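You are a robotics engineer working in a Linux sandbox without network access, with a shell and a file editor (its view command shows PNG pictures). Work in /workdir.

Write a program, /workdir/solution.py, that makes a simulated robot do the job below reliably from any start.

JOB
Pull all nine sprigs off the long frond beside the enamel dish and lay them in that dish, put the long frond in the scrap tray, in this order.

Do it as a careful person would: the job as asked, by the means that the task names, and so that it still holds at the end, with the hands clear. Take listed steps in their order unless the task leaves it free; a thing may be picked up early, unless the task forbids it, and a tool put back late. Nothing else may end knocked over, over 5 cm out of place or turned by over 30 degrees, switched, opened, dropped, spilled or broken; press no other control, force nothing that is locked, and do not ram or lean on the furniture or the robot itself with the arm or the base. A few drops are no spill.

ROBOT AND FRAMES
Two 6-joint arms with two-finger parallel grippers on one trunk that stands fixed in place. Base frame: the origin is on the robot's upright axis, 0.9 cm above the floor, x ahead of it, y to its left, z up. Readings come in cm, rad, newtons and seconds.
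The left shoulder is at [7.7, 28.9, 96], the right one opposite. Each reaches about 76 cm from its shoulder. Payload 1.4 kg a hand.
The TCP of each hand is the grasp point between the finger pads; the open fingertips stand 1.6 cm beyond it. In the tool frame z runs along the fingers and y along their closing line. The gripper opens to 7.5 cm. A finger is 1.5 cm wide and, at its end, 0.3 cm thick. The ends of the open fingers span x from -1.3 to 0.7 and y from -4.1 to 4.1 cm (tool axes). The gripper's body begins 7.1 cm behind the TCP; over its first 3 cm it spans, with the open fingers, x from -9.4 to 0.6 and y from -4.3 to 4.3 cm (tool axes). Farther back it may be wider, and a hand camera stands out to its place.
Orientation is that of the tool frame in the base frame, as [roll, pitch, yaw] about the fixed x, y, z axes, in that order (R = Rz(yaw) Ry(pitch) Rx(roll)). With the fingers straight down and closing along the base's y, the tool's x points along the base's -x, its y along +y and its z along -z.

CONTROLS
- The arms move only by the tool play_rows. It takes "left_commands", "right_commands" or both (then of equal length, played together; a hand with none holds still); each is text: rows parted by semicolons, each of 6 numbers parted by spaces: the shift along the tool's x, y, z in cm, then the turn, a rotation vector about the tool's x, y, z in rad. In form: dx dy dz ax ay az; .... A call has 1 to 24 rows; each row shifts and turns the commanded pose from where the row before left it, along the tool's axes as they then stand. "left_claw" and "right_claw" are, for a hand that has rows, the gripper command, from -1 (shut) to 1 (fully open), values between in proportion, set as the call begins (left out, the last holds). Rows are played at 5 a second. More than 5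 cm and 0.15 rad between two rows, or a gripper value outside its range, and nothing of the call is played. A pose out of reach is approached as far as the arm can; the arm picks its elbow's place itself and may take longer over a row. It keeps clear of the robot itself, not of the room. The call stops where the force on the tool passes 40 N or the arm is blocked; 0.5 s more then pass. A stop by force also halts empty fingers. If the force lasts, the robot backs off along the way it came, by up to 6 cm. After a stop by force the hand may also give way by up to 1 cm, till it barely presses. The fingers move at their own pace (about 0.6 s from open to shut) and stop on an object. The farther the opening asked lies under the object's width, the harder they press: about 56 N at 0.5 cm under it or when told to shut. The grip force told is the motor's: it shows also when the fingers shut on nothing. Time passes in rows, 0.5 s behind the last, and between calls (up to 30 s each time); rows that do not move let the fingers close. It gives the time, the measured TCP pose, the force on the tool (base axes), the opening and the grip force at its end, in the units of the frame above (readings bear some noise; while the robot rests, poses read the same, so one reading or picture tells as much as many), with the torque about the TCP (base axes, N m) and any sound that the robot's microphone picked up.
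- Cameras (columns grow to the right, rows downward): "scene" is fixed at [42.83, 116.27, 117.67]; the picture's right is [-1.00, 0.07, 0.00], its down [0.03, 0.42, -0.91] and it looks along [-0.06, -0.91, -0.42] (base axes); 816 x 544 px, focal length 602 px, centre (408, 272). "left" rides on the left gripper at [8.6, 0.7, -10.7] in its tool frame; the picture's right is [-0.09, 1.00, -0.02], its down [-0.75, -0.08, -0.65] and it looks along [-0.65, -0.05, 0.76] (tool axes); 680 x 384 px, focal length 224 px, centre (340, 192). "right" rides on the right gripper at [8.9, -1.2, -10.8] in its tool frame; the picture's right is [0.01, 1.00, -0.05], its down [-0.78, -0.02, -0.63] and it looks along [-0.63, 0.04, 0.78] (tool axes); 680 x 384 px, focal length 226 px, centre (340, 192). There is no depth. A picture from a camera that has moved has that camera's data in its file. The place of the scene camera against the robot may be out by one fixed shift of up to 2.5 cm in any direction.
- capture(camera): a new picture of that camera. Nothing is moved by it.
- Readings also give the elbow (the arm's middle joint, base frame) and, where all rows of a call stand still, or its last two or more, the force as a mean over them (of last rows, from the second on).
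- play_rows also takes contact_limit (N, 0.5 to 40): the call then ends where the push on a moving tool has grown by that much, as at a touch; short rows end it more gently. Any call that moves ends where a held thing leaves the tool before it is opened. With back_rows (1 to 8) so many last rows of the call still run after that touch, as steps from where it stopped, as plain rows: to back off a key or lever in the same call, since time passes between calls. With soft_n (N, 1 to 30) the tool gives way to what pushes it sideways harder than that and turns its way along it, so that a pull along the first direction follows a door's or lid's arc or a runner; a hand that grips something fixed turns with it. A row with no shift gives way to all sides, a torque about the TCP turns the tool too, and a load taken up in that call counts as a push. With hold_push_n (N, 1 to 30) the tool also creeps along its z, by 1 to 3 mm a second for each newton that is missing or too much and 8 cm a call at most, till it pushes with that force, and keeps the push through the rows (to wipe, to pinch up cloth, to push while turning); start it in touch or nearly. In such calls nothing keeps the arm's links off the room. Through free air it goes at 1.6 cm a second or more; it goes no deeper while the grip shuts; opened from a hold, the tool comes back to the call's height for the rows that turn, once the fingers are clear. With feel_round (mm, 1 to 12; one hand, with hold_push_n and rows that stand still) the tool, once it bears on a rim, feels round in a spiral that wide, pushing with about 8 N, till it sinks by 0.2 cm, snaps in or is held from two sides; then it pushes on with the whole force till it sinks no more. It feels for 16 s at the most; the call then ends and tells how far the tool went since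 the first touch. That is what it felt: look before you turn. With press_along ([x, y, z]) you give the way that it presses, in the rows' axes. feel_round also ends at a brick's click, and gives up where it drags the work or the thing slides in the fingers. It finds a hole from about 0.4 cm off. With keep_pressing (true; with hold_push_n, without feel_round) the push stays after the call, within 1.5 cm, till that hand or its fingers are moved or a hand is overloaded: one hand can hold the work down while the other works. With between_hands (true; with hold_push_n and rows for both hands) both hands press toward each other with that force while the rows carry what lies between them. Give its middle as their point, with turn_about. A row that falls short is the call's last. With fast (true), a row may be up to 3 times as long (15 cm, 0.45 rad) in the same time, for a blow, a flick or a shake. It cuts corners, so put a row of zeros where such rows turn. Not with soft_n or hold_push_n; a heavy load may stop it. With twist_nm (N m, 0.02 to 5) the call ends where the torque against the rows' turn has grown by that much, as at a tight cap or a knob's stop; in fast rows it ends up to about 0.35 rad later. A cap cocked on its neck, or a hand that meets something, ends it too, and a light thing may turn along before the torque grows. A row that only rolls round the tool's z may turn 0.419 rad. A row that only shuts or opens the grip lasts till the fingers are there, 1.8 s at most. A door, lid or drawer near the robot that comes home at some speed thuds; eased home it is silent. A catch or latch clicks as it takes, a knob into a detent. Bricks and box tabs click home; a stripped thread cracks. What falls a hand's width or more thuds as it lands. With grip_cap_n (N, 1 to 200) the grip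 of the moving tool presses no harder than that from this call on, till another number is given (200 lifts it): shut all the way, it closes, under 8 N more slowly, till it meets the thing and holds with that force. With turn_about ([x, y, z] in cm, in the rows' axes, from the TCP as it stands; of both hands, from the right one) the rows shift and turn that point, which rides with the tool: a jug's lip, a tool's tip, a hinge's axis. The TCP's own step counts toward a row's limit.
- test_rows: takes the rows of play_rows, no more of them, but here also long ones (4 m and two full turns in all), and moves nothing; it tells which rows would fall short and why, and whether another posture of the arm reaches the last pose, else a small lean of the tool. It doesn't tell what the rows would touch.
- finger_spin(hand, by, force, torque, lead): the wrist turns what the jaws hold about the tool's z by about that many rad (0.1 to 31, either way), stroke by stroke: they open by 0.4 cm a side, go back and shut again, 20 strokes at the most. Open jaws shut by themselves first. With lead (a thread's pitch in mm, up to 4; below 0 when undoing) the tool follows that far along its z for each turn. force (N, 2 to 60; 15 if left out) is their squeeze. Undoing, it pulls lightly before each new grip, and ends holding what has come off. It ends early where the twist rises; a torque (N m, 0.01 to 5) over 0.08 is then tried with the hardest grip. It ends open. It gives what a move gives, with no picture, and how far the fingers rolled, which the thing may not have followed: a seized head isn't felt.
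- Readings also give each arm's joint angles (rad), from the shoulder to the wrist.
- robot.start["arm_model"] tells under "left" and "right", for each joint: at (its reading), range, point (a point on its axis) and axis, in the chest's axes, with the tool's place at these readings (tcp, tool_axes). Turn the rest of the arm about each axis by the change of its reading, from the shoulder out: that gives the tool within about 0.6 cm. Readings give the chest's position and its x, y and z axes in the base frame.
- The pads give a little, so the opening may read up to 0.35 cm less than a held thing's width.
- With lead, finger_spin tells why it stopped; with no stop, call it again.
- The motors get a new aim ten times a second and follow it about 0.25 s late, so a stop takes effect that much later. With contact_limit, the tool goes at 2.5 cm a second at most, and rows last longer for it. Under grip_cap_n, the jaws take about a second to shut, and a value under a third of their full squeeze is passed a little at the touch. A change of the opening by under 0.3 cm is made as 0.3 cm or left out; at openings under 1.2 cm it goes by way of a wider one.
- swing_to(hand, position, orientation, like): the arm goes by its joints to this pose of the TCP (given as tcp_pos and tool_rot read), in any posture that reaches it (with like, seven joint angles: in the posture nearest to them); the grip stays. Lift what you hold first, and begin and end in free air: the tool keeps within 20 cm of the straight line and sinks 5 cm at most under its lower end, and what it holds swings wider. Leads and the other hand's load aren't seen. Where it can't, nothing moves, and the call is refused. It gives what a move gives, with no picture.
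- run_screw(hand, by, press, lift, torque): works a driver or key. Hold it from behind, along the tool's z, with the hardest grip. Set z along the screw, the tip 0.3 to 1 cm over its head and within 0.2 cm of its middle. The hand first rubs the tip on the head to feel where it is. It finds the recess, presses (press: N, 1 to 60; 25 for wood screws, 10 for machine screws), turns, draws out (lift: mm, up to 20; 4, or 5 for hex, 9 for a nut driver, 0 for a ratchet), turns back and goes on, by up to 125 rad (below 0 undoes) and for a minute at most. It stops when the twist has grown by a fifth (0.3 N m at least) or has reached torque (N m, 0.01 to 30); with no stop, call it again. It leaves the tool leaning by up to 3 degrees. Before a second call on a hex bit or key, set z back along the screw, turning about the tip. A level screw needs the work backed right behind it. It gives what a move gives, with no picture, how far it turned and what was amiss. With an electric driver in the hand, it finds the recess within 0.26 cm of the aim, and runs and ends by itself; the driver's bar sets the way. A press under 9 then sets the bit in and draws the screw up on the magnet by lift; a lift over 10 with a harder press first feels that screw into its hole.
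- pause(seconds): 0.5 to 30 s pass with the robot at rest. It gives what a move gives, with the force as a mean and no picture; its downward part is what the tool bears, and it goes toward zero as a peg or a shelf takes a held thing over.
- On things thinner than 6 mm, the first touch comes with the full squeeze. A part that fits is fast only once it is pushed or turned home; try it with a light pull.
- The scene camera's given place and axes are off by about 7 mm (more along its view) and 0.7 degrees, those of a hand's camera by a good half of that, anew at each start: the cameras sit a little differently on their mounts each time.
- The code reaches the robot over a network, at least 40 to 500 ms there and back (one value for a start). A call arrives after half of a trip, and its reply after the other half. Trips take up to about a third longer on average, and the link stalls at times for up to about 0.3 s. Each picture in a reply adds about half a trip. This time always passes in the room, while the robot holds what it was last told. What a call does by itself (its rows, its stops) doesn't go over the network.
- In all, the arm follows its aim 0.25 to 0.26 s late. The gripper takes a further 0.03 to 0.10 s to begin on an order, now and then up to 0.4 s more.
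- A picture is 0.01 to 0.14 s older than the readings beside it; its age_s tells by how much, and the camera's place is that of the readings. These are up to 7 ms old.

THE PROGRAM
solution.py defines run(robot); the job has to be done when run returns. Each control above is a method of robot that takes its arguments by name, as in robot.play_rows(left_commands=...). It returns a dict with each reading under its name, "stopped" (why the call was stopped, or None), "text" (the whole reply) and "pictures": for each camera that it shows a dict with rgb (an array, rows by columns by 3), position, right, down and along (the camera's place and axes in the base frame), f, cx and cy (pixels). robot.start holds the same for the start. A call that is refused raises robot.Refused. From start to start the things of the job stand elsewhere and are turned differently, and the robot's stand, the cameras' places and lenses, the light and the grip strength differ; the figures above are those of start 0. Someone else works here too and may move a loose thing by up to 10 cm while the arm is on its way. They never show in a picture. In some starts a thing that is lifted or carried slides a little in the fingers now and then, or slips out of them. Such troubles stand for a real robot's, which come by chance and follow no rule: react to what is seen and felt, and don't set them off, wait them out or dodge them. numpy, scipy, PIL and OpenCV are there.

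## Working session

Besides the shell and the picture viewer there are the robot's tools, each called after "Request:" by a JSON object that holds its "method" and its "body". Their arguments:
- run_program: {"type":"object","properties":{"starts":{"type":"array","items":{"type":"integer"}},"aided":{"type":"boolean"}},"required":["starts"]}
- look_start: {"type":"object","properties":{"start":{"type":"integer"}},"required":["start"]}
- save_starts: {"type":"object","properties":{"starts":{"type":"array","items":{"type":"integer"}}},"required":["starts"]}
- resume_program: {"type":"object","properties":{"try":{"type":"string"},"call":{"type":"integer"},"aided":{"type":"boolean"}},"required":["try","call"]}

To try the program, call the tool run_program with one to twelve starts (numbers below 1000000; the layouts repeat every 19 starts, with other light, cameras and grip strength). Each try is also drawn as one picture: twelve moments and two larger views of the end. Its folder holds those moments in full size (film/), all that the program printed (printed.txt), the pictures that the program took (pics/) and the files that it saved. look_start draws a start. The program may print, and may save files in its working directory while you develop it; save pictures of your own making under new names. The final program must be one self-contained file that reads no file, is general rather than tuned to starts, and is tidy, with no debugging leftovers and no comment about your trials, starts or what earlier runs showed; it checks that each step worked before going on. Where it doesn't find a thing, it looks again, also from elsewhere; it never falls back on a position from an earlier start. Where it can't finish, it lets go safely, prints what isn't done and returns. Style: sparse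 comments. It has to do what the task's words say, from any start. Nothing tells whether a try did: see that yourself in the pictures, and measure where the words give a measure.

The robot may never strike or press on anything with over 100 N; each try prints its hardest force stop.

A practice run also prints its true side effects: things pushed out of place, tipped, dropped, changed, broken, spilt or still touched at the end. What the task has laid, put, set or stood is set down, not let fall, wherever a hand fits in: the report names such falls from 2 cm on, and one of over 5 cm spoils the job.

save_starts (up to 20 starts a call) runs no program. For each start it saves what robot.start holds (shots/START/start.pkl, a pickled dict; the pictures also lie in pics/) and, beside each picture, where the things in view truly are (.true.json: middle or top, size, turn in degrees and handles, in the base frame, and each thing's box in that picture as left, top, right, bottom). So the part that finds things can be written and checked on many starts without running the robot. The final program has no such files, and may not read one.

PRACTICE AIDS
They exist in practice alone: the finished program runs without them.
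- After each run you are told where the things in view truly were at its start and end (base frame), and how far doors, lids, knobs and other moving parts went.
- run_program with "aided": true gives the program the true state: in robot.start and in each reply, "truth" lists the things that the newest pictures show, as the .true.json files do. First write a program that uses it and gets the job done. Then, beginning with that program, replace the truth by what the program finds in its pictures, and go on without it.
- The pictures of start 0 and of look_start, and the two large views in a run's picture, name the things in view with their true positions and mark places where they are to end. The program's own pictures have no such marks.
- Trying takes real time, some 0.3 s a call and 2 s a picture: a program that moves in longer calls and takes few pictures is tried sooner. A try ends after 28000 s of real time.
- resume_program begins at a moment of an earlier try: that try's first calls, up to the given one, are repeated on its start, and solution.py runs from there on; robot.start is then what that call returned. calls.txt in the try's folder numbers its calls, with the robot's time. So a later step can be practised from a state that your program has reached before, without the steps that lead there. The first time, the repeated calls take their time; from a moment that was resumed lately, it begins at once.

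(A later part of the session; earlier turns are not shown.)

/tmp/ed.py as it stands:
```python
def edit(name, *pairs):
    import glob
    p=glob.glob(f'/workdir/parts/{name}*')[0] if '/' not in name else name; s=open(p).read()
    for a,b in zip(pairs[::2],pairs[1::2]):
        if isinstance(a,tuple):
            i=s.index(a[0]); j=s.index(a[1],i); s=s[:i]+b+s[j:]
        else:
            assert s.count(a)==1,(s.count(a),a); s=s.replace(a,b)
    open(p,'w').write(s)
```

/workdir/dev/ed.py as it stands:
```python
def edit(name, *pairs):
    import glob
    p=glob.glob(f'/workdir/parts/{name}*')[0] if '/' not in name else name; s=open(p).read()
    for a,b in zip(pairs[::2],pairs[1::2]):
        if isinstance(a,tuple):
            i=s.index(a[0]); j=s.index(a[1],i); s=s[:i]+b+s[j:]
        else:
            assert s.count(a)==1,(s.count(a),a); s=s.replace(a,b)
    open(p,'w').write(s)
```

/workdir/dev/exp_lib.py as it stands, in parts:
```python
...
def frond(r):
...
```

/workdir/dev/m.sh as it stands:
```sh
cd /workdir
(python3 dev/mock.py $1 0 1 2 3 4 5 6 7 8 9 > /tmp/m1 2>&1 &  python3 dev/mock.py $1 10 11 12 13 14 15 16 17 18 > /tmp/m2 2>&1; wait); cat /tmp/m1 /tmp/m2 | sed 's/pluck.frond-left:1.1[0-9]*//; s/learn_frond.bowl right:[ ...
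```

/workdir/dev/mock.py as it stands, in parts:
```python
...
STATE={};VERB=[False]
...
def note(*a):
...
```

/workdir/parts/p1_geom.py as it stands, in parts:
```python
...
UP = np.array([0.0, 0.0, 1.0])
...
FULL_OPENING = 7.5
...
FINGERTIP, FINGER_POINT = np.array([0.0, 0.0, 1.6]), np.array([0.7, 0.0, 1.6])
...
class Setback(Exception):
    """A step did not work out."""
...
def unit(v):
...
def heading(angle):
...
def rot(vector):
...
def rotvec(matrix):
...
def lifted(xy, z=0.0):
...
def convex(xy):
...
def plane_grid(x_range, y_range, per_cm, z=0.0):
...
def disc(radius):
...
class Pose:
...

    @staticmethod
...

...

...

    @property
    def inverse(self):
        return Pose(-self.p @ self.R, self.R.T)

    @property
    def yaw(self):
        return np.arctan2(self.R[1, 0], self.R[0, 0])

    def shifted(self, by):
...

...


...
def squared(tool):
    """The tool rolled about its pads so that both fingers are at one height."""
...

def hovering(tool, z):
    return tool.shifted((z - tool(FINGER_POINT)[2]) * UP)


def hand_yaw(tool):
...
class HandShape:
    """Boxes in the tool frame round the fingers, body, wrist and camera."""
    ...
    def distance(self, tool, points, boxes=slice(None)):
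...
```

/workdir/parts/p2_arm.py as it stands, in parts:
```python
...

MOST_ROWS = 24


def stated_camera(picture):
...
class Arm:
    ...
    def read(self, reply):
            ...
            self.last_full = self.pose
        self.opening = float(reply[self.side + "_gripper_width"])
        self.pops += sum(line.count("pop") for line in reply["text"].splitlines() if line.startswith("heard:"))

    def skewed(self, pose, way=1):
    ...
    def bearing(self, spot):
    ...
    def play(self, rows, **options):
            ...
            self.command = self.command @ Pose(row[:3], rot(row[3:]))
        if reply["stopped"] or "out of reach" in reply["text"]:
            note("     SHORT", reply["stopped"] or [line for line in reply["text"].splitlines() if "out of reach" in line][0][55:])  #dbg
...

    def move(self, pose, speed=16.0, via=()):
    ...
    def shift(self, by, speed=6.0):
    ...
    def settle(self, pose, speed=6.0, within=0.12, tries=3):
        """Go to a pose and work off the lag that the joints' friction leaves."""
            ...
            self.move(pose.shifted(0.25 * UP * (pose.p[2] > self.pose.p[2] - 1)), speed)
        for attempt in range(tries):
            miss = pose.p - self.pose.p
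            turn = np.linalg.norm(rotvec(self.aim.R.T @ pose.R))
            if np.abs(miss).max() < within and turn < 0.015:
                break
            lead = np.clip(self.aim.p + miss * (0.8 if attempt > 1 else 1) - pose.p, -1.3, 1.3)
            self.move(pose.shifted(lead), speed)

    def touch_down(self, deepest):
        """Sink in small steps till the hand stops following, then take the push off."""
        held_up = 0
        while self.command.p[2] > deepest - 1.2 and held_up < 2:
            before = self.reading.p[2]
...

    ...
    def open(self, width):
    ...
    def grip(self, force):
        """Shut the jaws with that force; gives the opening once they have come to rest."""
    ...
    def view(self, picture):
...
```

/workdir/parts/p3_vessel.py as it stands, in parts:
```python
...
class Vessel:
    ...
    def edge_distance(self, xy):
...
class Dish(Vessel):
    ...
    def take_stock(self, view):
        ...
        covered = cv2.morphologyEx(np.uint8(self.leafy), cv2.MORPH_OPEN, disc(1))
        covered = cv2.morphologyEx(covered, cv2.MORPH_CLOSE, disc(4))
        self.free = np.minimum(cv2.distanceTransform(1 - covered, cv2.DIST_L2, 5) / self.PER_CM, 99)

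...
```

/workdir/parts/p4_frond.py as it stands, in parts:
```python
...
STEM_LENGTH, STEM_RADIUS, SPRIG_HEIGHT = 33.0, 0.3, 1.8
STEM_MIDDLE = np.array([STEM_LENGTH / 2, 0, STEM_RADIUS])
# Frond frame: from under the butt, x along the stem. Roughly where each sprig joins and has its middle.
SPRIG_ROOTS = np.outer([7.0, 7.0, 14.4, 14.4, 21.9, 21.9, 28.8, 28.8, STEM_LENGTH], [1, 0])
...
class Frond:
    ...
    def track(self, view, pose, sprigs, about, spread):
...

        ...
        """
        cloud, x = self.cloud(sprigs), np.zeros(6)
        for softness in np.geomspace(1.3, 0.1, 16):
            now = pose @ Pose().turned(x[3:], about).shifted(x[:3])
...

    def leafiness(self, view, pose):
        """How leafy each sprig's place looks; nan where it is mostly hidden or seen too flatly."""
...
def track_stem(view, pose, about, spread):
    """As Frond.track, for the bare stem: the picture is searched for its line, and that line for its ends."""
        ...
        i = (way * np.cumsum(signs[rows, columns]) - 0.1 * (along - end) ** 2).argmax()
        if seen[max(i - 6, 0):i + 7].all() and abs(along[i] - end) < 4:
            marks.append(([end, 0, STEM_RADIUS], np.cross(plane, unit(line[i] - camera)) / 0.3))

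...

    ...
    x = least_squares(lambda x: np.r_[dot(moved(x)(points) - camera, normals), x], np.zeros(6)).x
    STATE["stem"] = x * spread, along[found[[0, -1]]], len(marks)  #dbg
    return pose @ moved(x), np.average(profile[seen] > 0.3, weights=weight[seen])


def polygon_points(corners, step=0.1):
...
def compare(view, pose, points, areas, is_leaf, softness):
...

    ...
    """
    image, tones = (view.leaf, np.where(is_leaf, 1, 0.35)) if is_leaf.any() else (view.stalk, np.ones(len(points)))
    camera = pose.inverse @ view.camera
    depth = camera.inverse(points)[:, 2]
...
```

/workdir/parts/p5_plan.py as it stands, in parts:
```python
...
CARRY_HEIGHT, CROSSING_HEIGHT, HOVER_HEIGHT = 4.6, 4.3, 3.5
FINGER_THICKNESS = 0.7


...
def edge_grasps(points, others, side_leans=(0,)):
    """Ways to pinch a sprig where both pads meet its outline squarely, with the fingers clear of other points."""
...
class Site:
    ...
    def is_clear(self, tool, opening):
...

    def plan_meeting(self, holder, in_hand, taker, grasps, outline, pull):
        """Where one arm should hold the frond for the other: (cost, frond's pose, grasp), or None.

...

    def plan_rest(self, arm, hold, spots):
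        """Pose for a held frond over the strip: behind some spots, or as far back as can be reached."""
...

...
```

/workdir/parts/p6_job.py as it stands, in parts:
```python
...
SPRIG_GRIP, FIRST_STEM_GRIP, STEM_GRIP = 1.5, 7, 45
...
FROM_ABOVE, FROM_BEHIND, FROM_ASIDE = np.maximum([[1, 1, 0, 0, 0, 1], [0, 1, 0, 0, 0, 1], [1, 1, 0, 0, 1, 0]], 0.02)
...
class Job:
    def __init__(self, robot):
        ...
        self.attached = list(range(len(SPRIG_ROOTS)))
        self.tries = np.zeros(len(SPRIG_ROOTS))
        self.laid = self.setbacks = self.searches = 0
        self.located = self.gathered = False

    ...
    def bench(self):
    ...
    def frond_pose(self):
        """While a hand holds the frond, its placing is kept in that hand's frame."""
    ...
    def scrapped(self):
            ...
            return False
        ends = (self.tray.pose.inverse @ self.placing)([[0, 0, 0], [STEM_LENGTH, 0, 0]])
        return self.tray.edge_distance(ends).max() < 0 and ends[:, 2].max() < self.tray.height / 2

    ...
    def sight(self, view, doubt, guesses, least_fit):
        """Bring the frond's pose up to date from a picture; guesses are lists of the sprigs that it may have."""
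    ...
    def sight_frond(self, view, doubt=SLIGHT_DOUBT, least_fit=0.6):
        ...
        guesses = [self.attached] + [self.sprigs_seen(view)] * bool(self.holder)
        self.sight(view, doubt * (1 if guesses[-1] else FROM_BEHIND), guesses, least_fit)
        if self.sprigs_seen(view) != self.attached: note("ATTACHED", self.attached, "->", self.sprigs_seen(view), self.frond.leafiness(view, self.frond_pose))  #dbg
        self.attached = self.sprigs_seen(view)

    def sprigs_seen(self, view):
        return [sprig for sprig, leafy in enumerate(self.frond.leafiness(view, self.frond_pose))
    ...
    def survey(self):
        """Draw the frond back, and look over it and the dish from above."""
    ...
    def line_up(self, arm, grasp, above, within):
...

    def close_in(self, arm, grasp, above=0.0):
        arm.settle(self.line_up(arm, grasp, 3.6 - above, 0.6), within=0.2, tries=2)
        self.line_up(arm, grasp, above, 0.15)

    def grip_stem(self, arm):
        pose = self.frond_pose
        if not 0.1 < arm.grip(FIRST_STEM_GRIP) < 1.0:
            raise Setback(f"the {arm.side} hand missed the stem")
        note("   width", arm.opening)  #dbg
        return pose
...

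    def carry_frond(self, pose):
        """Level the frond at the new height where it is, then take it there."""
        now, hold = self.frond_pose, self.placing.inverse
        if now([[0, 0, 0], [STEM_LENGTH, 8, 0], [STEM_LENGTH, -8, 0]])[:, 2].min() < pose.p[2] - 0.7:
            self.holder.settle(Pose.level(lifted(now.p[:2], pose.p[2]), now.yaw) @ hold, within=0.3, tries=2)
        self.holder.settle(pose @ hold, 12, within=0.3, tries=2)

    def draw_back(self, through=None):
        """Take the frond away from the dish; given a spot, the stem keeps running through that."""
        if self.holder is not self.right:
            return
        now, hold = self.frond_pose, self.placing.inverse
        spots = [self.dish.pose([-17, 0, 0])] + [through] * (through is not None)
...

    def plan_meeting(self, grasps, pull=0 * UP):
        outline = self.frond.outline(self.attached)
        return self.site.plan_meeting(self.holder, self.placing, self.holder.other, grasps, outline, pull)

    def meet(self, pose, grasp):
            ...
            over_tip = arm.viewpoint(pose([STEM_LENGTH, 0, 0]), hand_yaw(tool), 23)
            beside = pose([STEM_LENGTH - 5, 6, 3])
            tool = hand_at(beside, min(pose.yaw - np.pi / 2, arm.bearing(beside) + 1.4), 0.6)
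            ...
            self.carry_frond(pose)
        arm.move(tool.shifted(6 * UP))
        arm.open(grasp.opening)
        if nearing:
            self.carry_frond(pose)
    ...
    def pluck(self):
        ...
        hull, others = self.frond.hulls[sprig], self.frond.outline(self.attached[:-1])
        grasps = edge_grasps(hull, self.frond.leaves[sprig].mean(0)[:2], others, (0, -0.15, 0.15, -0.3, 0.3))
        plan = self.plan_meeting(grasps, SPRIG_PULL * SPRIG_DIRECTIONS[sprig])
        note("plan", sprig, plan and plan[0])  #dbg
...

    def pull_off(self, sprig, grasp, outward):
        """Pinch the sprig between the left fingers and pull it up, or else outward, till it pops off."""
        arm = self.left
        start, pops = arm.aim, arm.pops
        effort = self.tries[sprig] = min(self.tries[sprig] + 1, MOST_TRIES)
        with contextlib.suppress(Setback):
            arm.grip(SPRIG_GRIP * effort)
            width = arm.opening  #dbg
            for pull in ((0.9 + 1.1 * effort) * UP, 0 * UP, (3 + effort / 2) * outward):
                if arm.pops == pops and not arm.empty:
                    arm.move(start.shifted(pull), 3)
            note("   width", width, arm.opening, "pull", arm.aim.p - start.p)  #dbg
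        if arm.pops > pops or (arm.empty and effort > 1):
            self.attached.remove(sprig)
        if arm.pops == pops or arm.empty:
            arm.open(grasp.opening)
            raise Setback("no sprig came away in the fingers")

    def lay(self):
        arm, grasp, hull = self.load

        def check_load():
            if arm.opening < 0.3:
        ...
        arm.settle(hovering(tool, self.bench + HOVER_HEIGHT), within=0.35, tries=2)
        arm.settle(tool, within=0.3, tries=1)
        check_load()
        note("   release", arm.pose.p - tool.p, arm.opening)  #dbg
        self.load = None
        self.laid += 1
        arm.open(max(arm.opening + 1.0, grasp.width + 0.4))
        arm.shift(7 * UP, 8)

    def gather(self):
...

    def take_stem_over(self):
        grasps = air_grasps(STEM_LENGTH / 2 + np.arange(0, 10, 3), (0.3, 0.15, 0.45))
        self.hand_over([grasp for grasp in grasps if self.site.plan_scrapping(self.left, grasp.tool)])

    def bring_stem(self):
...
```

```bash
cd /workdir; python3 - <<'E'
exec(open('/workdir/dev/ed.py').read())
edit('p2',
'MOST_ROWS = 24\n','MOST_ROWS = 24\nMOST_PUSH = 8\n',
'''        self.opening = float(reply[self.side + "_gripper_width"])
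''','''        self.opening = float(reply[self.side + "_gripper_width"])
        self.force = np.array(reply[self.side + "_contact_force"], float)
''',
'''    @property
    def aim(self):''','''    @property
    def pushing(self):
        return np.linalg.norm(self.force) > MOST_PUSH

    @property
    def aim(self):''',
'''if reply["stopped"] or "out of reach" in reply["text"]:''','''if reply["stopped"] or ("out of reach" in reply["text"] and not self.pushing):''',
'''        for attempt in range(tries):
            miss = pose.p - self.pose.p
            turn = np.linalg.norm(rotvec(self.aim.R.T @ pose.R))
            if np.abs(miss).max() < within and turn < 0.015:
                break
            lead = np.clip(self.aim.p + miss * (0.8 if attempt > 1 else 1) - pose.p, -1.3, 1.3)
            self.move(pose.shifted(lead), speed)
''','''        for attempt in range(tries):
            miss = pose.p - self.pose.p
            turn = np.linalg.norm(rotvec(self.aim.R.T @ pose.R))
            if self.pushing or (np.abs(miss).max() < within and turn < 0.015):
                break
            lead = np.clip(self.aim.p + miss * (0.8 if attempt > 1 else 1) - pose.p, -2, 2)
            self.move(pose.shifted(lead), speed)
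        if self.pushing:
            self.move(Pose(self.pose.p + unit(self.force), self.aim.R), speed)
            raise Setback(f"the {self.side} hand met something")
''',
'''and held_up < 2:''','''and held_up < 2 and not self.pushing:''')
edit('p3','cv2.MORPH_CLOSE, disc(4))','cv2.MORPH_CLOSE, disc(7))')
edit('p4','''        cloud, x = self.cloud(sprigs), np.zeros(6)
''','''        self.last = [np.zeros(6)]  #dbg
        if not sprigs:
            return track_stem(view, pose, about, spread)
        cloud, x = self.cloud(sprigs), np.zeros(6)
''',
'''and abs(along[i] - end) < 4:''','''and abs(along[i] - end) < 4 < abs(about[0] - end):''',
'''    STATE["stem"] = x * spread, along[found[[0, -1]]], len(marks)  #dbg
''','''    note("    stem", x * spread, along[found[[0, -1]]], [m[0][0] for m in marks[2:]])  #dbg
''',
'''    image, tones = (view.leaf, np.where(is_leaf, 1, 0.35)) if is_leaf.any() else (view.stalk, np.ones(len(points)))
''','''    image, tones = view.leaf, np.where(is_leaf, 1, 0.35)
''')
edit('p5',('    def plan_meeting','    def plan_rest'),'''    def plan_meeting(self, holder, in_hand, grasps, outline, pull):
        """Where one arm should hold the frond for the other: (cost, frond's pose, grasp), or None.

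        A sprig, which is to go by pull, comes over a free part of the dish if it can; the stem over bare bench.
        """
        hold, now, dish, taker = in_hand.inverse, holder.pose @ in_hand, self.dish, holder.other
        corners = lifted(convex(outline[:, :2]))
        for_sprig = pull is not None
        local = plane_grid((-39, 2), (-9, 12.1), 1 / 1.5, CARRY_HEIGHT).reshape(-1, 3)
        exposure = np.interp(dish.edge_distance(local), (-5, 0, 4, 25), (0, 5, 5.5, 9) if for_sprig else (3, 1.2, 0, 0))

        def stations(grasp):
            return [grasp.tool, squared(grasp.tool).shifted(pull)] if for_sprig else [grasp.tool]

        def crowding(grasp):
            holding, taking = HandShape(2 * STEM_RADIUS), HandShape(grasp.opening)
            apart = min(min(taking.distance(tool, hold(holding.points)), holding.distance(hold, tool(taking.points)))
                        for tool in stations(grasp) + [grasp.tool.shifted(5 * UP)])
            over = min(taking.distance(tool, outline[::4], taking.BEHIND_FINGERS) for tool in stations(grasp))
            tight = 1.5 * max(3 - apart, 0) ** 2 + max(2.5 - over, 0) ** 2
            return grasp.cost + tight if min(apart, over) > 1.3 else np.inf

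        best = (np.inf, None, None)
        for least, grasp in sorted(((crowding(grasp), grasp) for grasp in grasps), key=lambda item: item[0]):
            hands = [(tool, grasp.opening) for tool in stations(grasp)] + [(hold, 1.0)]
            fingers = np.vstack([finger_points(tool, opening) for tool, opening in hands])
            backdrop = grasp.tips + 3 * heading(hand_yaw(grasp.tool))
            options = []
            for yaw in self.strip.yaw + np.radians(np.arange(-54, 55, 6)) if least < best[0] else ():
                R = rot(yaw * UP)
                butts = dish.pose(local) - R @ (grasp.tips * [1, 1, 0])
                tips = dish.pose.inverse(butts[:, None] + fingers @ R.T)
                at_rim = np.abs(dish.edge_distance(tips)) < 2.2
                at_rim[:, -1] |= dish.edge_distance(tips[:, -1]) < 0
                rise = np.where(at_rim, CROSSING_HEIGHT - tips[..., 2], 0).max(1, initial=0)
                butts += np.outer(rise, UP)
                slack = np.minimum(holder.chain.slack(butts + R @ hold.p, R @ hold.R),
                                   taker.chain.slack(butts + R @ grasp.tool.p, R @ grasp.tool.R))
                farthest = self.strip.inverse(butts[:, None] + corners @ R.T)[..., 1].min(1)
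                astray = self.strip.inverse(butts + R @ [STEM_LENGTH / 3, 0, 0])[:, 1]
                room, tip_room = (dish.room(dish.pose.inverse(butts + R @ spot)) for spot in (backdrop, STEM_ENDS[1]))
                cost = (least + exposure + 1.5 * rise + 1.3 * np.maximum(5 - room, 0)
                        + 0.7 * (not for_sprig) * np.maximum(3 - tip_room, 0)
                        + 0.03 * astray ** 2 + 1.5 * np.maximum(astray - 8, 0)
                        + 8 * np.maximum(0.3 - slack, 0) + 0.02 * np.linalg.norm(butts - now.p, axis=1)
                        + np.where((slack > 0.12) & (farthest > -13), 0, np.inf))
                options += [(cost[i], Pose(butts[i], R)) for i in np.argsort(cost)[:8] if cost[i] < best[0]]
            for cost, pose in sorted(options, key=lambda option: option[0]):
                if all(self.is_clear(pose @ tool, opening) for tool, opening in hands):
                    best = (cost, pose, grasp)
                    break
        return best if best[1] else None

    def plan_laying(self, arm, grasp, hull):
        """Tool pose in the dish's frame for a held sprig: on free floor, filling the dish from its far end."""
        dish, centre, edge = self.dish, lifted(hull.mean(0)), polygon_points(hull, 1.0)
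        hold = squared(grasp.tool).shifted(-centre)
        leaves = np.vstack([edge, (edge[::3] + centre) / 2]) - centre
        fingers = np.vstack([finger_points(hold, grasp.width + more) for more in (0, RELEASE)])
        spots = plane_grid((-10.2, 10.3), (-6, 6.1), 1 / 0.6).reshape(-1, 3)
        outward = heading(arm.bearing(dish.pose.p) - dish.pose.yaw - np.pi / 2)
        options = []
        for yaw in np.radians(np.arange(0, 360, 10)):
            points, tips = (spots[:, None] + part @ rot(yaw * UP).T for part in (leaves, fingers))
            inside = (dish.edge_distance(points).max(1) < -1.8) & (dish.edge_distance(tips).max(1) < -1.5)
            overlap = np.clip(1 - dish.room(points) / 0.5, 0, 1).mean(1)
            treading = np.clip(1.4 - dish.room(tips).min(1) / 0.6, 0, 1)
            packing = -spots[:, 0] - 0.5 * points[..., 0].min(1) - 0.25 * np.abs(spots[:, 1])
            for tilt in (0, 0.1, 0.2):
                R = rot(tilt * outward) @ rot(yaw * UP)
                height = np.maximum(np.minimum(6 * overlap, 1.5) - (leaves @ R[2]).min(),
                                    1.2 * treading - (fingers @ R[2]).min())
                places = spots + R @ hold.p + np.outer(dish.floor + height, UP)
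                slack = arm.chain.slack(dish.pose(places), dish.pose.R @ R @ hold.R)
                cost = packing + 120 * overlap + 6 * treading + 12 * tilt + np.where(inside & (slack > 0.1), 0, np.inf)
                options += [(cost[i], Pose(places[i], R @ hold.R))
                            for i in np.argsort(cost)[:20] if cost[i] < np.inf]
        tools = (tool for _, tool in sorted(options, key=lambda option: option[0]))
        return next((tool for tool in tools if self.is_clear(dish.pose @ tool, grasp.width + 1)), None)

''','FINGER_THICKNESS = 0.7\n','FINGER_THICKNESS, RELEASE = 0.7, 1.6\n')
edit('p4','STEM_MIDDLE = np.array([STEM_LENGTH / 2, 0, STEM_RADIUS])\n','STEM_MIDDLE, STEM_ENDS = np.array([STEM_LENGTH / 2, 0, STEM_RADIUS]), np.outer([0, STEM_LENGTH], [1, 0, 0])\n')
edit('p1','''def hovering(''','''def finger_points(tool, opening):
    return tool(FINGER_POINT + np.outer([-0.5, 0.5], [0, opening, 0]))


def hovering(''')
edit('p6',
'''        self.tries = np.zeros(len(SPRIG_ROOTS))
''','''        self.tries, self.times_missed = np.zeros((2, len(SPRIG_ROOTS)))
''',
'([[0, 0, 0], [STEM_LENGTH, 0, 0]])\n        return self.tray','(STEM_ENDS)\n        return self.tray',
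('        if self.sprigs_seen(view) != self.attached: note','    def sprigs_seen'),'''        seen = self.sprigs_seen(view)
        self.times_missed += 1
        self.times_missed[seen] = 0
        popped_unasked = self.left.pops + len(self.attached) > len(SPRIG_ROOTS)
        in_doubt = [sprig for sprig in self.attached if self.times_missed[sprig] < 3 and not popped_unasked]
        if seen != self.attached: note("ATTACHED", self.attached, "->", seen, in_doubt, self.frond.leafiness(view, self.frond_pose))  #dbg
        self.attached = sorted({*seen, *in_doubt})

''',
'''        self.sight(view, doubt * (1 if guesses[-1] else FROM_BEHIND), guesses, least_fit)
''','''        self.sight(view, doubt * (1 if guesses[-1] else FROM_ABOVE), guesses, least_fit)
''',
'''    def close_in(self, arm, grasp, above=0.0):
        arm.settle(self.line_up(arm, grasp, 3.6 - above, 0.6), within=0.2, tries=2)
''','''    def close_in(self, arm, grasp, above=0.0):
        expected = self.frond_pose(grasp.tips)
        goal = self.line_up(arm, grasp, 3.6 - above, 0.6)
        droop = (expected - self.frond_pose(grasp.tips))[2]
        if self.holder and droop > 0.6:
            self.holder.shift(droop * UP)
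            goal = self.line_up(arm, grasp, 3.6, 0.6)
        arm.settle(goal, within=0.2, tries=2)
''',
('    def carry_frond','    def draw_back'),'''    def carry_frond(self, pose):
        """Level the frond at the new height where it is, then take it there; going ahead, its tip is kept high."""
        now, hold = self.frond_pose, self.placing.inverse
        level = Pose.level(lifted(now.p[:2], pose.p[2]), now.yaw)
        if now([[0, 0, 0], [STEM_LENGTH, 8, 0], [STEM_LENGTH, -8, 0]])[:, 2].min() < pose.p[2] - 0.7:
            self.holder.settle(level @ hold, within=0.3, tries=2)
        if now.inverse(pose.p)[0] > 2:
            raised = Pose(0.6 * UP, rot([0, -0.06, 0])) @ hold
            self.holder.move(pose @ raised, 12, [level @ raised] * 2)
        self.holder.settle(pose @ hold, 12, within=0.3, tries=2)

''',
'''    def plan_meeting(self, grasps, pull=0 * UP):
        outline = self.frond.outline(self.attached)
        return self.site.plan_meeting(self.holder, self.placing, self.holder.other, grasps, outline, pull)
''','''    def plan_meeting(self, grasps, pull=None):
        return self.site.plan_meeting(self.holder, self.placing, grasps, self.frond.outline(self.attached), pull)
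''',
'''        arm.move(tool.shifted(6 * UP))
        arm.open(grasp.opening)
        if nearing:''','''        arm.settle(tool.shifted(7 * UP), 16, within=1.0, tries=1)
        arm.open(grasp.opening)
        if nearing:''',
'beside = pose([STEM_LENGTH - 5, 6, 3])','beside = pose([STEM_LENGTH - 5, 6, 2])',
'''        grasps = edge_grasps(hull, self.frond.leaves[sprig].mean(0)[:2], others, (0, -0.15, 0.15, -0.3, 0.3))
''','''        points = np.vstack([self.frond.leaves[sprig], lifted(SPRIG_ROOTS[sprig], STEM_RADIUS)])
        grasps = edge_grasps(points, others, (0, -0.15, 0.15, -0.3, 0.3))
''',
('    def pull_off','    def lay'),'''    def pull_off(self, sprig, grasp, outward):
        """Pinch the sprig and lift it; if it doesn't pop off then, draw the hands apart till it does."""
        arm, pops = self.left, self.left.pops
        self.tries[sprig] += 1
        pulls = [(arm, 2 * UP), (arm, 3 * outward)] + [(self.holder, -1.5 * outward), (arm, UP / 2)] * 4
        done = 0  #dbg
        with contextlib.suppress(Setback):
            arm.grip(SPRIG_GRIP)
            width = arm.opening  #dbg
            for puller, pull in pulls:
                if arm.pops > pops or arm.empty or arm.pushing:
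                    break
                puller.shift(pull, 3)
                done += 1  #dbg
        note("   PULL", sprig, round(np.degrees(hand_yaw(grasp.tool))), round(float(grasp.width), 1), locals().get("width"), arm.opening, done, arm.pops - pops)  #dbg
        if arm.pops > pops or (arm.empty and self.tries[sprig] > 1):
            self.attached.remove(sprig)
        if arm.pops == pops or arm.empty:
            arm.open(grasp.opening)
            raise Setback("no sprig came away in the fingers")

''',
'''        arm.settle(tool, within=0.3, tries=1)
        check_load()
''','''        arm.shift((tool.p[2] - max(arm.aim.p[2], arm.pose.p[2])) * UP)
        check_load()
''',
'''        arm.open(max(arm.opening + 1.0, grasp.width + 0.4))
        arm.shift(7 * UP, 8)
''','''        arm.open(max(arm.opening, grasp.width) + RELEASE)
        arm.move(hovering(arm.aim, self.bench + CROSSING_HEIGHT), 5)
        arm.open(FULL_OPENING)
        arm.shift(4 * UP, 8)
''',
'''    def take_stem_over(self):
''','''    def take_stem_over(self):
        if self.setbacks > 1:
            self.survey()
''')
E
cat > dev/n.sh <<'E'
#!/bin/bash
for r in "$@"; do echo "## $r"; grep -e SETBACK -e FAILED -e ATTACHED -e STRAY -e SHORT -e 'not seen' -e Trace -e snap $r/notes.txt | cut -c1-150 | head -${N:-14}; grep -e 'PULL' $r/notes.txt | sed -E 's/^\[([0-9]+) .*PULL /\1:s/' | tr '\n' ';'; echo; tail -1 $r/notes.txt; done
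E
time bash dev/m.sh none
```

```text
Traceback (most recent call last):
  File "/workdir/dev/mock.py", line 118, in <module>
    try: run(W)
         ~~~^^^
  File "/workdir/parts/p6_job.py", line 564, in run
    job.work()
    ~~~~~~~~^^
  File "/workdir/parts/p6_job.py", line 536, in work
    self.next_step()()
    ~~~~~~~~~~~~~~~~^^
  File "/workdir/parts/p6_job.py", line 58, in find_dish
    views = arm.calibrate([arm.look_at(pose.p, yaw, height + 2 * self.setbacks)
                           ~~~~~~~~~~~^^^^^^^^^^^^^^^^^^^^^^^^^^^^^^^^^^^^^^^^^
  File "/workdir/parts/p2_arm.py", line 223, in look_at
    self.move(pose)
    ~~~~~~~~~^^^^^^
  File "/workdir/parts/p2_arm.py", line 137, in move
    self.play(rows[first:first + MOST_ROWS])
    ~~~~~~~~~^^^^^^^^^^^^^^^^^^^^^^^^^^^^^^^
  File "/workdir/parts/p2_arm.py", line 120, in play
    self.read(reply)
    ~~~~~~~~~^^^^^^^
  File "/workdir/parts/p2_arm.py", line 88, in read
    self.force = np.array(reply[self.side + "_contact_force"], float)
                          ~~~~~^^^^^^^^^^^^^^^^^^^^^^^^^^^^^^
KeyError: 'left_contact_force'
0 in dish 0 stem 83.9 regrips 0 2s 1 calls 1 pics cpu 0
Traceback (most recent call last):
  File "/workdir/dev/mock.py", line 118, in <module>
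    try: run(W)
         ~~~^^^
  File "/workdir/parts/p6_job.py", line 564, in run
    job.work()
    ~~~~~~~~^^
  File "/workdir/parts/p6_job.py", line 536, in work
    self.next_step()()
    ~~~~~~~~~~~~~~~~^^
  File "/workdir/parts/p6_job.py", line 58, in find_dish
    views = arm.calibrate([arm.look_at(pose.p, yaw, height + 2 * self.setbacks)
                           ~~~~~~~~~~~^^^^^^^^^^^^^^^^^^^^^^^^^^^^^^^^^^^^^^^^^
  File "/workdir/parts/p2_arm.py", line 223, in look_at
    self.move(pose)
    ~~~~~~~~~^^^^^^
  File "/workdir/parts/p2_arm.py", line 137, in move
    self.play(rows[first:first + MOST_ROWS])
    ~~~~~~~~~^^^^^^^^^^^^^^^^^^^^^^^^^^^^^^^
  File "/workdir/parts/p2_arm.py", line 120, in play
    self.read(reply)
    ~~~~~~~~~^^^^^^^
  File "/workdir/parts/p2_arm.py", line 88, in read
    self.force = np.array(reply[self.side + "_contact_force"], float)
                          ~~~~~^^^^^^^^^^^^^^^^^^^^^^^^^^^^^^
KeyError: 'left_contact_force'
1 in dish 0 stem 75.0 regrips 0 2s 1 calls 1 pics cpu 0
Traceback (most recent call last):
  File "/workdir/dev/mock.py", line 118, in <module>
    try: run(W)
         ~~~^^^
  File "/workdir/parts/p6_job.py", line 564, in run
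    job.work()
    ~~~~~~~~^^
  File "/workdir/parts/p6_job.py", line 536, in work
    self.next_step()()
    ~~~~~~~~~~~~~~~~^^
  File "/workdir/parts/p6_job.py", line 58, in find_dish
    views = arm.calibrate([arm.look_at(pose.p, yaw, height + 2 * self.setbacks)
                           ~~~~~~~~~~~^^^^^^^^^^^^^^^^^^^^^^^^^^^^^^^^^^^^^^^^^
  File "/workdir/parts/p2_arm.py", line 223, in look_at
    self.move(pose)
    ~~~~~~~~~^^^^^^
  File "/workdir/parts/p2_arm.py", line 137, in move
    self.play(rows[first:first + MOST_ROWS])
    ~~~~~~~~~^^^^^^^^^^^^^^^^^^^^^^^^^^^^^^^
  File "/workdir/parts/p2_arm.py", line 120, in play
    self.read(reply)
    ~~~~~~~~~^^^^^^^
  File "/workdir/parts/p2_arm.py", line 88, in read
    self.force = np.array(reply[self.side + "_contact_force"], float)
                          ~~~~~^^^^^^^^^^^^^^^^^^^^^^^^^^^^^^
KeyError: 'left_contact_force'
2 in dish 0 stem 80.1 regrips 0 2s 1 calls 1 pics cpu 0
Traceback (most recent call last):
  File "/workdir/dev/mock.py", line 118, in <module>
    try: run(W)
         ~~~^^^
  File "/workdir/parts/p6_job.py", line 564, in run
    job.work()
    ~~~~~~~~^^
  File "/workdir/parts/p6_job.py", line 536, in work
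    self.next_step()()
    ~~~~~~~~~~~~~~~~^^
  File "/workdir/parts/p6_job.py", line 58, in find_dish
    views = arm.calibrate([arm.look_at(pose.p, yaw, height + 2 * self.setbacks)
                           ~~~~~~~~~~~^^^^^^^^^^^^^^^^^^^^^^^^^^^^^^^^^^^^^^^^^
  File "/workdir/parts/p2_arm.py", line 223, in look_at
    self.move(pose)
    ~~~~~~~~~^^^^^^
  File "/workdir/parts/p2_arm.py", line 137, in move
    self.play(rows[first:first + MOST_ROWS])
    ~~~~~~~~~^^^^^^^^^^^^^^^^^^^^^^^^^^^^^^^
  File "/workdir/parts/p2_arm.py", line 120, in play
    self.read(reply)
    ~~~~~~~~~^^^^^^^
  File "/workdir/parts/p2_arm.py", line 88, in read
    self.force = np.array(reply[self.side + "_contact_force"], float)
                          ~~~~~^^^^^^^^^^^^^^^^^^^^^^^^^^^^^^
KeyError: 'left_contact_force'
3 in dish 0 stem 76.1 regrips 0 2s 1 calls 1 pics cpu 0
Traceback (most recent call last):
  File "/workdir/dev/mock.py", line 118, in <module>
    try: run(W)
         ~~~^^^
  File "/workdir/parts/p6_job.py", line 564, in run
    job.work()
    ~~~~~~~~^^
  File "/workdir/parts/p6_job.py", line 536, in work
    self.next_step()()
    ~~~~~~~~~~~~~~~~^^
  File "/workdir/parts/p6_job.py", line 58, in find_dish
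    views = arm.calibrate([arm.look_at(pose.p, yaw, height + 2 * self.setbacks)
                           ~~~~~~~~~~~^^^^^^^^^^^^^^^^^^^^^^^^^^^^^^^^^^^^^^^^^
  File "/workdir/parts/p2_arm.py", line 223, in look_at
    self.move(pose)
    ~~~~~~~~~^^^^^^
  File "/workdir/parts/p2_arm.py", line 137, in move
    self.play(rows[first:first + MOST_ROWS])
    ~~~~~~~~~^^^^^^^^^^^^^^^^^^^^^^^^^^^^^^^
  File "/workdir/parts/p2_arm.py", line 120, in play
    self.read(reply)
    ~~~~~~~~~^^^^^^^
  File "/workdir/parts/p2_arm.py", line 88, in read
    self.force = np.array(reply[self.side + "_contact_force"], float)
                          ~~~~~^^^^^^^^^^^^^^^^^^^^^^^^^^^^^^
KeyError: 'left_contact_force'
4 in dish 0 stem 77.8 regrips 0 2s 1 calls 1 pics cpu 0
Traceback (most recent call last):
  File "/workdir/dev/mock.py", line 118, in <module>
    try: run(W)
         ~~~^^^
  File "/workdir/parts/p6_job.py", line 564, in run
    job.work()
    ~~~~~~~~^^
  File "/workdir/parts/p6_job.py", line 536, in work
    self.next_step()()
    ~~~~~~~~~~~~~~~~^^
  File "/workdir/parts/p6_job.py", line 58, in find_dish
    views = arm.calibrate([arm.look_at(pose.p, yaw, height + 2 * self.setbacks)
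                           ~~~~~~~~~~~^^^^^^^^^^^^^^^^^^^^^^^^^^^^^^^^^^^^^^^^^
  File "/workdir/parts/p2_arm.py", line 223, in look_at
    self.move(pose)
    ~~~~~~~~~^^^^^^
  File "/workdir/parts/p2_arm.py", line 137, in move
    self.play(rows[first:first + MOST_ROWS])
    ~~~~~~~~~^^^^^^^^^^^^^^^^^^^^^^^^^^^^^^^
  File "/workdir/parts/p2_arm.py", line 120, in play
    self.read(reply)
    ~~~~~~~~~^^^^^^^
  File "/workdir/parts/p2_arm.py", line 88, in read
    self.force = np.array(reply[self.side + "_contact_force"], float)
                          ~~~~~^^^^^^^^^^^^^^^^^^^^^^^^^^^^^^
KeyError: 'left_contact_force'
5 in dish 0 stem 83.0 regrips 0 2s 1 calls 1 pics cpu 0
Traceback (most recent call last):
  File "/workdir/dev/mock.py", line 118, in <module>
    try: run(W)
         ~~~^^^
  File "/workdir/parts/p6_job.py", line 564, in run
    job.work()
    ~~~~~~~~^^
  File "/workdir/parts/p6_job.py", line 536, in work
    self.next_step()()
    ~~~~~~~~~~~~~~~~^^
  File "/workdir/parts/p6_job.py", line 58, in find_dish
    views = arm.calibrate([arm.look_at(pose.p, yaw, height + 2 * self.setbacks)
                           ~~~~~~~~~~~^^^^^^^^^^^^^^^^^^^^^^^^^^^^^^^^^^^^^^^^^
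  File "/workdir/parts/p2_arm.py", line 223, in look_at
    self.move(pose)
    ~~~~~~~~~^^^^^^
  File "/workdir/parts/p2_arm.py", line 137, in move
    self.play(rows[first:first + MOST_ROWS])
    ~~~~~~~~~^^^^^^^^^^^^^^^^^^^^^^^^^^^^^^^
  File "/workdir/parts/p2_arm.py", line 120, in play
    self.read(reply)
    ~~~~~~~~~^^^^^^^
  File "/workdir/parts/p2_arm.py", line 88, in read
    self.force = np.array(reply[self.side + "_contact_force"], float)
                          ~~~~~^^^^^^^^^^^^^^^^^^^^^^^^^^^^^^
KeyError: 'left_contact_force'
6 in dish 0 stem 76.4 regrips 0 2s 1 calls 1 pics cpu 0
Traceback (most recent call last):
  File "/workdir/dev/mock.py", line 118, in <module>
    try: run(W)
         ~~~^^^
  File "/workdir/parts/p6_job.py", line 564, in run
    job.work()
    ~~~~~~~~^^
  File "/workdir/parts/p6_job.py", line 536, in work
    self.next_step()()
    ~~~~~~~~~~~~~~~~^^
  File "/workdir/parts/p6_job.py", line 58, in find_dish
    views = arm.calibrate([arm.look_at(pose.p, yaw, height + 2 * self.setbacks)
                           ~~~~~~~~~~~^^^^^^^^^^^^^^^^^^^^^^^^^^^^^^^^^^^^^^^^^
  File "/workdir/parts/p2_arm.py", line 223, in look_at
    self.move(pose)
    ~~~~~~~~~^^^^^^
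  File "/workdir/parts/p2_arm.py", line 137, in move
    self.play(rows[first:first + MOST_ROWS])
    ~~~~~~~~~^^^^^^^^^^^^^^^^^^^^^^^^^^^^^^^
  File "/workdir/parts/p2_arm.py", line 120, in play
    self.read(reply)
    ~~~~~~~~~^^^^^^^
  File "/workdir/parts/p2_arm.py", line 88, in read
    self.force = np.array(reply[self.side + "_contact_force"], float)
                          ~~~~~^^^^^^^^^^^^^^^^^^^^^^^^^^^^^^
KeyError: 'left_contact_force'
7 in dish 0 stem 81.5 regrips 0 2s 1 calls 1 pics cpu 0
Traceback (most recent call last):
  File "/workdir/dev/mock.py", line 118, in <module>
    try: run(W)
         ~~~^^^
  File "/workdir/parts/p6_job.py", line 564, in run
    job.work()
    ~~~~~~~~^^
  File "/workdir/parts/p6_job.py", line 536, in work
    self.next_step()()
    ~~~~~~~~~~~~~~~~^^
  File "/workdir/parts/p6_job.py", line 58, in find_dish
    views = arm.calibrate([arm.look_at(pose.p, yaw, height + 2 * self.setbacks)
                           ~~~~~~~~~~~^^^^^^^^^^^^^^^^^^^^^^^^^^^^^^^^^^^^^^^^^
  File "/workdir/parts/p2_arm.py", line 223, in look_at
    self.move(pose)
    ~~~~~~~~~^^^^^^
  File "/workdir/parts/p2_arm.py", line 137, in move
    self.play(rows[first:first + MOST_ROWS])
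    ~~~~~~~~~^^^^^^^^^^^^^^^^^^^^^^^^^^^^^^^
  File "/workdir/parts/p2_arm.py", line 120, in play
    self.read(reply)
    ~~~~~~~~~^^^^^^^
  File "/workdir/parts/p2_arm.py", line 88, in read
    self.force = np.array(reply[self.side + "_contact_force"], float)
                          ~~~~~^^^^^^^^^^^^^^^^^^^^^^^^^^^^^^
KeyError: 'left_contact_force'
8 in dish 0 stem 77.0 regrips 0 2s 1 calls 1 pics cpu 0
Traceback (most recent call last):
  File "/workdir/dev/mock.py", line 118, in <module>
    try: run(W)
         ~~~^^^
  File "/workdir/parts/p6_job.py", line 564, in run
    job.work()
    ~~~~~~~~^^
  File "/workdir/parts/p6_job.py", line 536, in work
    self.next_step()()
    ~~~~~~~~~~~~~~~~^^
  File "/workdir/parts/p6_job.py", line 58, in find_dish
    views = arm.calibrate([arm.look_at(pose.p, yaw, height + 2 * self.setbacks)
                           ~~~~~~~~~~~^^^^^^^^^^^^^^^^^^^^^^^^^^^^^^^^^^^^^^^^^
  File "/workdir/parts/p2_arm.py", line 223, in look_at
    self.move(pose)
    ~~~~~~~~~^^^^^^
  File "/workdir/parts/p2_arm.py", line 137, in move
    self.play(rows[first:first + MOST_ROWS])
    ~~~~~~~~~^^^^^^^^^^^^^^^^^^^^^^^^^^^^^^^
  File "/workdir/parts/p2_arm.py", line 120, in play
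    self.read(reply)
    ~~~~~~~~~^^^^^^^
  File "/workdir/parts/p2_arm.py", line 88, in read
    self.force = np.array(reply[self.side + "_contact_force"], float)
                          ~~~~~^^^^^^^^^^^^^^^^^^^^^^^^^^^^^^
KeyError: 'left_contact_force'
9 in dish 0 stem 73.2 regrips 0 2s 1 calls 1 pics cpu 0
Traceback (most recent call last):
  File "/workdir/dev/mock.py", line 118, in <module>
    try: run(W)
         ~~~^^^
  File "/workdir/parts/p6_job.py", line 564, in run
    job.work()
    ~~~~~~~~^^
  File "/workdir/parts/p6_job.py", line 536, in work
    self.next_step()()
    ~~~~~~~~~~~~~~~~^^
  File "/workdir/parts/p6_job.py", line 58, in find_dish
    views = arm.calibrate([arm.look_at(pose.p, yaw, height + 2 * self.setbacks)
                           ~~~~~~~~~~~^^^^^^^^^^^^^^^^^^^^^^^^^^^^^^^^^^^^^^^^^
  File "/workdir/parts/p2_arm.py", line 223, in look_at
    self.move(pose)
    ~~~~~~~~~^^^^^^
  File "/workdir/parts/p2_arm.py", line 137, in move
    self.play(rows[first:first + MOST_ROWS])
    ~~~~~~~~~^^^^^^^^^^^^^^^^^^^^^^^^^^^^^^^
  File "/workdir/parts/p2_arm.py", line 120, in play
    self.read(reply)
    ~~~~~~~~~^^^^^^^
  File "/workdir/parts/p2_arm.py", line 88, in read
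    self.force = np.array(reply[self.side + "_contact_force"], float)
                          ~~~~~^^^^^^^^^^^^^^^^^^^^^^^^^^^^^^
KeyError: 'left_contact_force'
10 in dish 0 stem 74.1 regrips 0 2s 1 calls 1 pics cpu 0
Traceback (most recent call last):
  File "/workdir/dev/mock.py", line 118, in <module>
    try: run(W)
         ~~~^^^
  File "/workdir/parts/p6_job.py", line 564, in run
    job.work()
    ~~~~~~~~^^
  File "/workdir/parts/p6_job.py", line 536, in work
    self.next_step()()
    ~~~~~~~~~~~~~~~~^^
  File "/workdir/parts/p6_job.py", line 58, in find_dish
    views = arm.calibrate([arm.look_at(pose.p, yaw, height + 2 * self.setbacks)
                           ~~~~~~~~~~~^^^^^^^^^^^^^^^^^^^^^^^^^^^^^^^^^^^^^^^^^
  File "/workdir/parts/p2_arm.py", line 223, in look_at
    self.move(pose)
    ~~~~~~~~~^^^^^^
  File "/workdir/parts/p2_arm.py", line 137, in move
    self.play(rows[first:first + MOST_ROWS])
    ~~~~~~~~~^^^^^^^^^^^^^^^^^^^^^^^^^^^^^^^
  File "/workdir/parts/p2_arm.py", line 120, in play
    self.read(reply)
    ~~~~~~~~~^^^^^^^
  File "/workdir/parts/p2_arm.py", line 88, in read
    self.force = np.array(reply[self.side + "_contact_force"], float)
                          ~~~~~^^^^^^^^^^^^^^^^^^^^^^^^^^^^^^
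KeyError: 'left_contact_force'
11 in dish 0 stem 76.1 regrips 0 2s 1 calls 1 pics cpu 0
Traceback (most recent call last):
  File "/workdir/dev/mock.py", line 118, in <module>
    try: run(W)
         ~~~^^^
  File "/workdir/parts/p6_job.py", line 564, in run
    job.work()
    ~~~~~~~~^^
  File "/workdir/parts/p6_job.py", line 536, in work
    self.next_step()()
    ~~~~~~~~~~~~~~~~^^
  File "/workdir/parts/p6_job.py", line 58, in find_dish
    views = arm.calibrate([arm.look_at(pose.p, yaw, height + 2 * self.setbacks)
                           ~~~~~~~~~~~^^^^^^^^^^^^^^^^^^^^^^^^^^^^^^^^^^^^^^^^^
  File "/workdir/parts/p2_arm.py", line 223, in look_at
    self.move(pose)
    ~~~~~~~~~^^^^^^
  File "/workdir/parts/p2_arm.py", line 137, in move
    self.play(rows[first:first + MOST_ROWS])
    ~~~~~~~~~^^^^^^^^^^^^^^^^^^^^^^^^^^^^^^^
  File "/workdir/parts/p2_arm.py", line 120, in play
    self.read(reply)
    ~~~~~~~~~^^^^^^^
  File "/workdir/parts/p2_arm.py", line 88, in read
    self.force = np.array(reply[self.side + "_contact_force"], float)
                          ~~~~~^^^^^^^^^^^^^^^^^^^^^^^^^^^^^^
KeyError: 'left_contact_force'
12 in dish 0 stem 71.9 regrips 0 2s 1 calls 1 pics cpu 0
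Traceback (most recent call last):
  File "/workdir/dev/mock.py", line 118, in <module>
    try: run(W)
         ~~~^^^
  File "/workdir/parts/p6_job.py", line 564, in run
    job.work()
    ~~~~~~~~^^
  File "/workdir/parts/p6_job.py", line 536, in work
    self.next_step()()
    ~~~~~~~~~~~~~~~~^^
  File "/workdir/parts/p6_job.py", line 58, in find_dish
    views = arm.calibrate([arm.look_at(pose.p, yaw, height + 2 * self.setbacks)
                           ~~~~~~~~~~~^^^^^^^^^^^^^^^^^^^^^^^^^^^^^^^^^^^^^^^^^
  File "/workdir/parts/p2_arm.py", line 223, in look_at
    self.move(pose)
    ~~~~~~~~~^^^^^^
  File "/workdir/parts/p2_arm.py", line 137, in move
    self.play(rows[first:first + MOST_ROWS])
    ~~~~~~~~~^^^^^^^^^^^^^^^^^^^^^^^^^^^^^^^
  File "/workdir/parts/p2_arm.py", line 120, in play
    self.read(reply)
    ~~~~~~~~~^^^^^^^
  File "/workdir/parts/p2_arm.py", line 88, in read
    self.force = np.array(reply[self.side + "_contact_force"], float)
                          ~~~~~^^^^^^^^^^^^^^^^^^^^^^^^^^^^^^
KeyError: 'left_contact_force'
13 in dish 0 stem 77.3 regrips 0 2s 1 calls 1 pics cpu 0
Traceback (most recent call last):
  File "/workdir/dev/mock.py", line 118, in <module>
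    try: run(W)
         ~~~^^^
  File "/workdir/parts/p6_job.py", line 564, in run
    job.work()
    ~~~~~~~~^^
  File "/workdir/parts/p6_job.py", line 536, in work
    self.next_step()()
    ~~~~~~~~~~~~~~~~^^
  File "/workdir/parts/p6_job.py", line 58, in find_dish
    views = arm.calibrate([arm.look_at(pose.p, yaw, height + 2 * self.setbacks)
                           ~~~~~~~~~~~^^^^^^^^^^^^^^^^^^^^^^^^^^^^^^^^^^^^^^^^^
  File "/workdir/parts/p2_arm.py", line 223, in look_at
    self.move(pose)
    ~~~~~~~~~^^^^^^
  File "/workdir/parts/p2_arm.py", line 137, in move
    self.play(rows[first:first + MOST_ROWS])
    ~~~~~~~~~^^^^^^^^^^^^^^^^^^^^^^^^^^^^^^^
  File "/workdir/parts/p2_arm.py", line 120, in play
    self.read(reply)
    ~~~~~~~~~^^^^^^^
  File "/workdir/parts/p2_arm.py", line 88, in read
    self.force = np.array(reply[self.side + "_contact_force"], float)
                          ~~~~~^^^^^^^^^^^^^^^^^^^^^^^^^^^^^^
KeyError: 'left_contact_force'
14 in dish 0 stem 76.5 regrips 0 2s 1 calls 1 pics cpu 0
Traceback (most recent call last):
  File "/workdir/dev/mock.py", line 118, in <module>
    try: run(W)
         ~~~^^^
  File "/workdir/parts/p6_job.py", line 564, in run
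    job.work()
    ~~~~~~~~^^
  File "/workdir/parts/p6_job.py", line 536, in work
    self.next_step()()
    ~~~~~~~~~~~~~~~~^^
  File "/workdir/parts/p6_job.py", line 58, in find_dish
    views = arm.calibrate([arm.look_at(pose.p, yaw, height + 2 * self.setbacks)
                           ~~~~~~~~~~~^^^^^^^^^^^^^^^^^^^^^^^^^^^^^^^^^^^^^^^^^
  File "/workdir/parts/p2_arm.py", line 223, in look_at
    self.move(pose)
    ~~~~~~~~~^^^^^^
  File "/workdir/parts/p2_arm.py", line 137, in move
    self.play(rows[first:first + MOST_ROWS])
    ~~~~~~~~~^^^^^^^^^^^^^^^^^^^^^^^^^^^^^^^
  File "/workdir/parts/p2_arm.py", line 120, in play
    self.read(reply)
    ~~~~~~~~~^^^^^^^
  File "/workdir/parts/p2_arm.py", line 88, in read
    self.force = np.array(reply[self.side + "_contact_force"], float)
                          ~~~~~^^^^^^^^^^^^^^^^^^^^^^^^^^^^^^
KeyError: 'left_contact_force'
15 in dish 0 stem 76.3 regrips 0 2s 1 calls 1 pics cpu 0
Traceback (most recent call last):
  File "/workdir/dev/mock.py", line 118, in <module>
    try: run(W)
         ~~~^^^
  File "/workdir/parts/p6_job.py", line 564, in run
    job.work()
    ~~~~~~~~^^
  File "/workdir/parts/p6_job.py", line 536, in work
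    self.next_step()()
    ~~~~~~~~~~~~~~~~^^
  File "/workdir/parts/p6_job.py", line 58, in find_dish
    views = arm.calibrate([arm.look_at(pose.p, yaw, height + 2 * self.setbacks)
                           ~~~~~~~~~~~^^^^^^^^^^^^^^^^^^^^^^^^^^^^^^^^^^^^^^^^^
  File "/workdir/parts/p2_arm.py", line 223, in look_at
    self.move(pose)
    ~~~~~~~~~^^^^^^
  File "/workdir/parts/p2_arm.py", line 137, in move
    self.play(rows[first:first + MOST_ROWS])
    ~~~~~~~~~^^^^^^^^^^^^^^^^^^^^^^^^^^^^^^^
  File "/workdir/parts/p2_arm.py", line 120, in play
    self.read(reply)
    ~~~~~~~~~^^^^^^^
  File "/workdir/parts/p2_arm.py", line 88, in read
    self.force = np.array(reply[self.side + "_contact_force"], float)
                          ~~~~~^^^^^^^^^^^^^^^^^^^^^^^^^^^^^^
KeyError: 'left_contact_force'
16 in dish 0 stem 77.2 regrips 0 2s 1 calls 1 pics cpu 0
Traceback (most recent call last):
  File "/workdir/dev/mock.py", line 118, in <module>
    try: run(W)
         ~~~^^^
  File "/workdir/parts/p6_job.py", line 564, in run
    job.work()
    ~~~~~~~~^^
  File "/workdir/parts/p6_job.py", line 536, in work
    self.next_step()()
    ~~~~~~~~~~~~~~~~^^
  File "/workdir/parts/p6_job.py", line 58, in find_dish
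    views = arm.calibrate([arm.look_at(pose.p, yaw, height + 2 * self.setbacks)
                           ~~~~~~~~~~~^^^^^^^^^^^^^^^^^^^^^^^^^^^^^^^^^^^^^^^^^
  File "/workdir/parts/p2_arm.py", line 223, in look_at
    self.move(pose)
    ~~~~~~~~~^^^^^^
  File "/workdir/parts/p2_arm.py", line 137, in move
    self.play(rows[first:first + MOST_ROWS])
    ~~~~~~~~~^^^^^^^^^^^^^^^^^^^^^^^^^^^^^^^
  File "/workdir/parts/p2_arm.py", line 120, in play
    self.read(reply)
    ~~~~~~~~~^^^^^^^
  File "/workdir/parts/p2_arm.py", line 88, in read
    self.force = np.array(reply[self.side + "_contact_force"], float)
                          ~~~~~^^^^^^^^^^^^^^^^^^^^^^^^^^^^^^
KeyError: 'left_contact_force'
17 in dish 0 stem 77.9 regrips 0 2s 1 calls 1 pics cpu 0
Traceback (most recent call last):
  File "/workdir/dev/mock.py", line 118, in <module>
    try: run(W)
         ~~~^^^
  File "/workdir/parts/p6_job.py", line 564, in run
    job.work()
    ~~~~~~~~^^
  File "/workdir/parts/p6_job.py", line 536, in work
    self.next_step()()
    ~~~~~~~~~~~~~~~~^^
  File "/workdir/parts/p6_job.py", line 58, in find_dish
    views = arm.calibrate([arm.look_at(pose.p, yaw, height + 2 * self.setbacks)
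                           ~~~~~~~~~~~^^^^^^^^^^^^^^^^^^^^^^^^^^^^^^^^^^^^^^^^^
  File "/workdir/parts/p2_arm.py", line 223, in look_at
    self.move(pose)
    ~~~~~~~~~^^^^^^
  File "/workdir/parts/p2_arm.py", line 137, in move
    self.play(rows[first:first + MOST_ROWS])
    ~~~~~~~~~^^^^^^^^^^^^^^^^^^^^^^^^^^^^^^^
  File "/workdir/parts/p2_arm.py", line 120, in play
    self.read(reply)
    ~~~~~~~~~^^^^^^^
  File "/workdir/parts/p2_arm.py", line 88, in read
    self.force = np.array(reply[self.side + "_contact_force"], float)
                          ~~~~~^^^^^^^^^^^^^^^^^^^^^^^^^^^^^^
KeyError: 'left_contact_force'
18 in dish 0 stem 73.4 regrips 0 2s 1 calls 1 pics cpu 0
real	0m1.502s
user	0m2.300s
sys	0m0.399s
```

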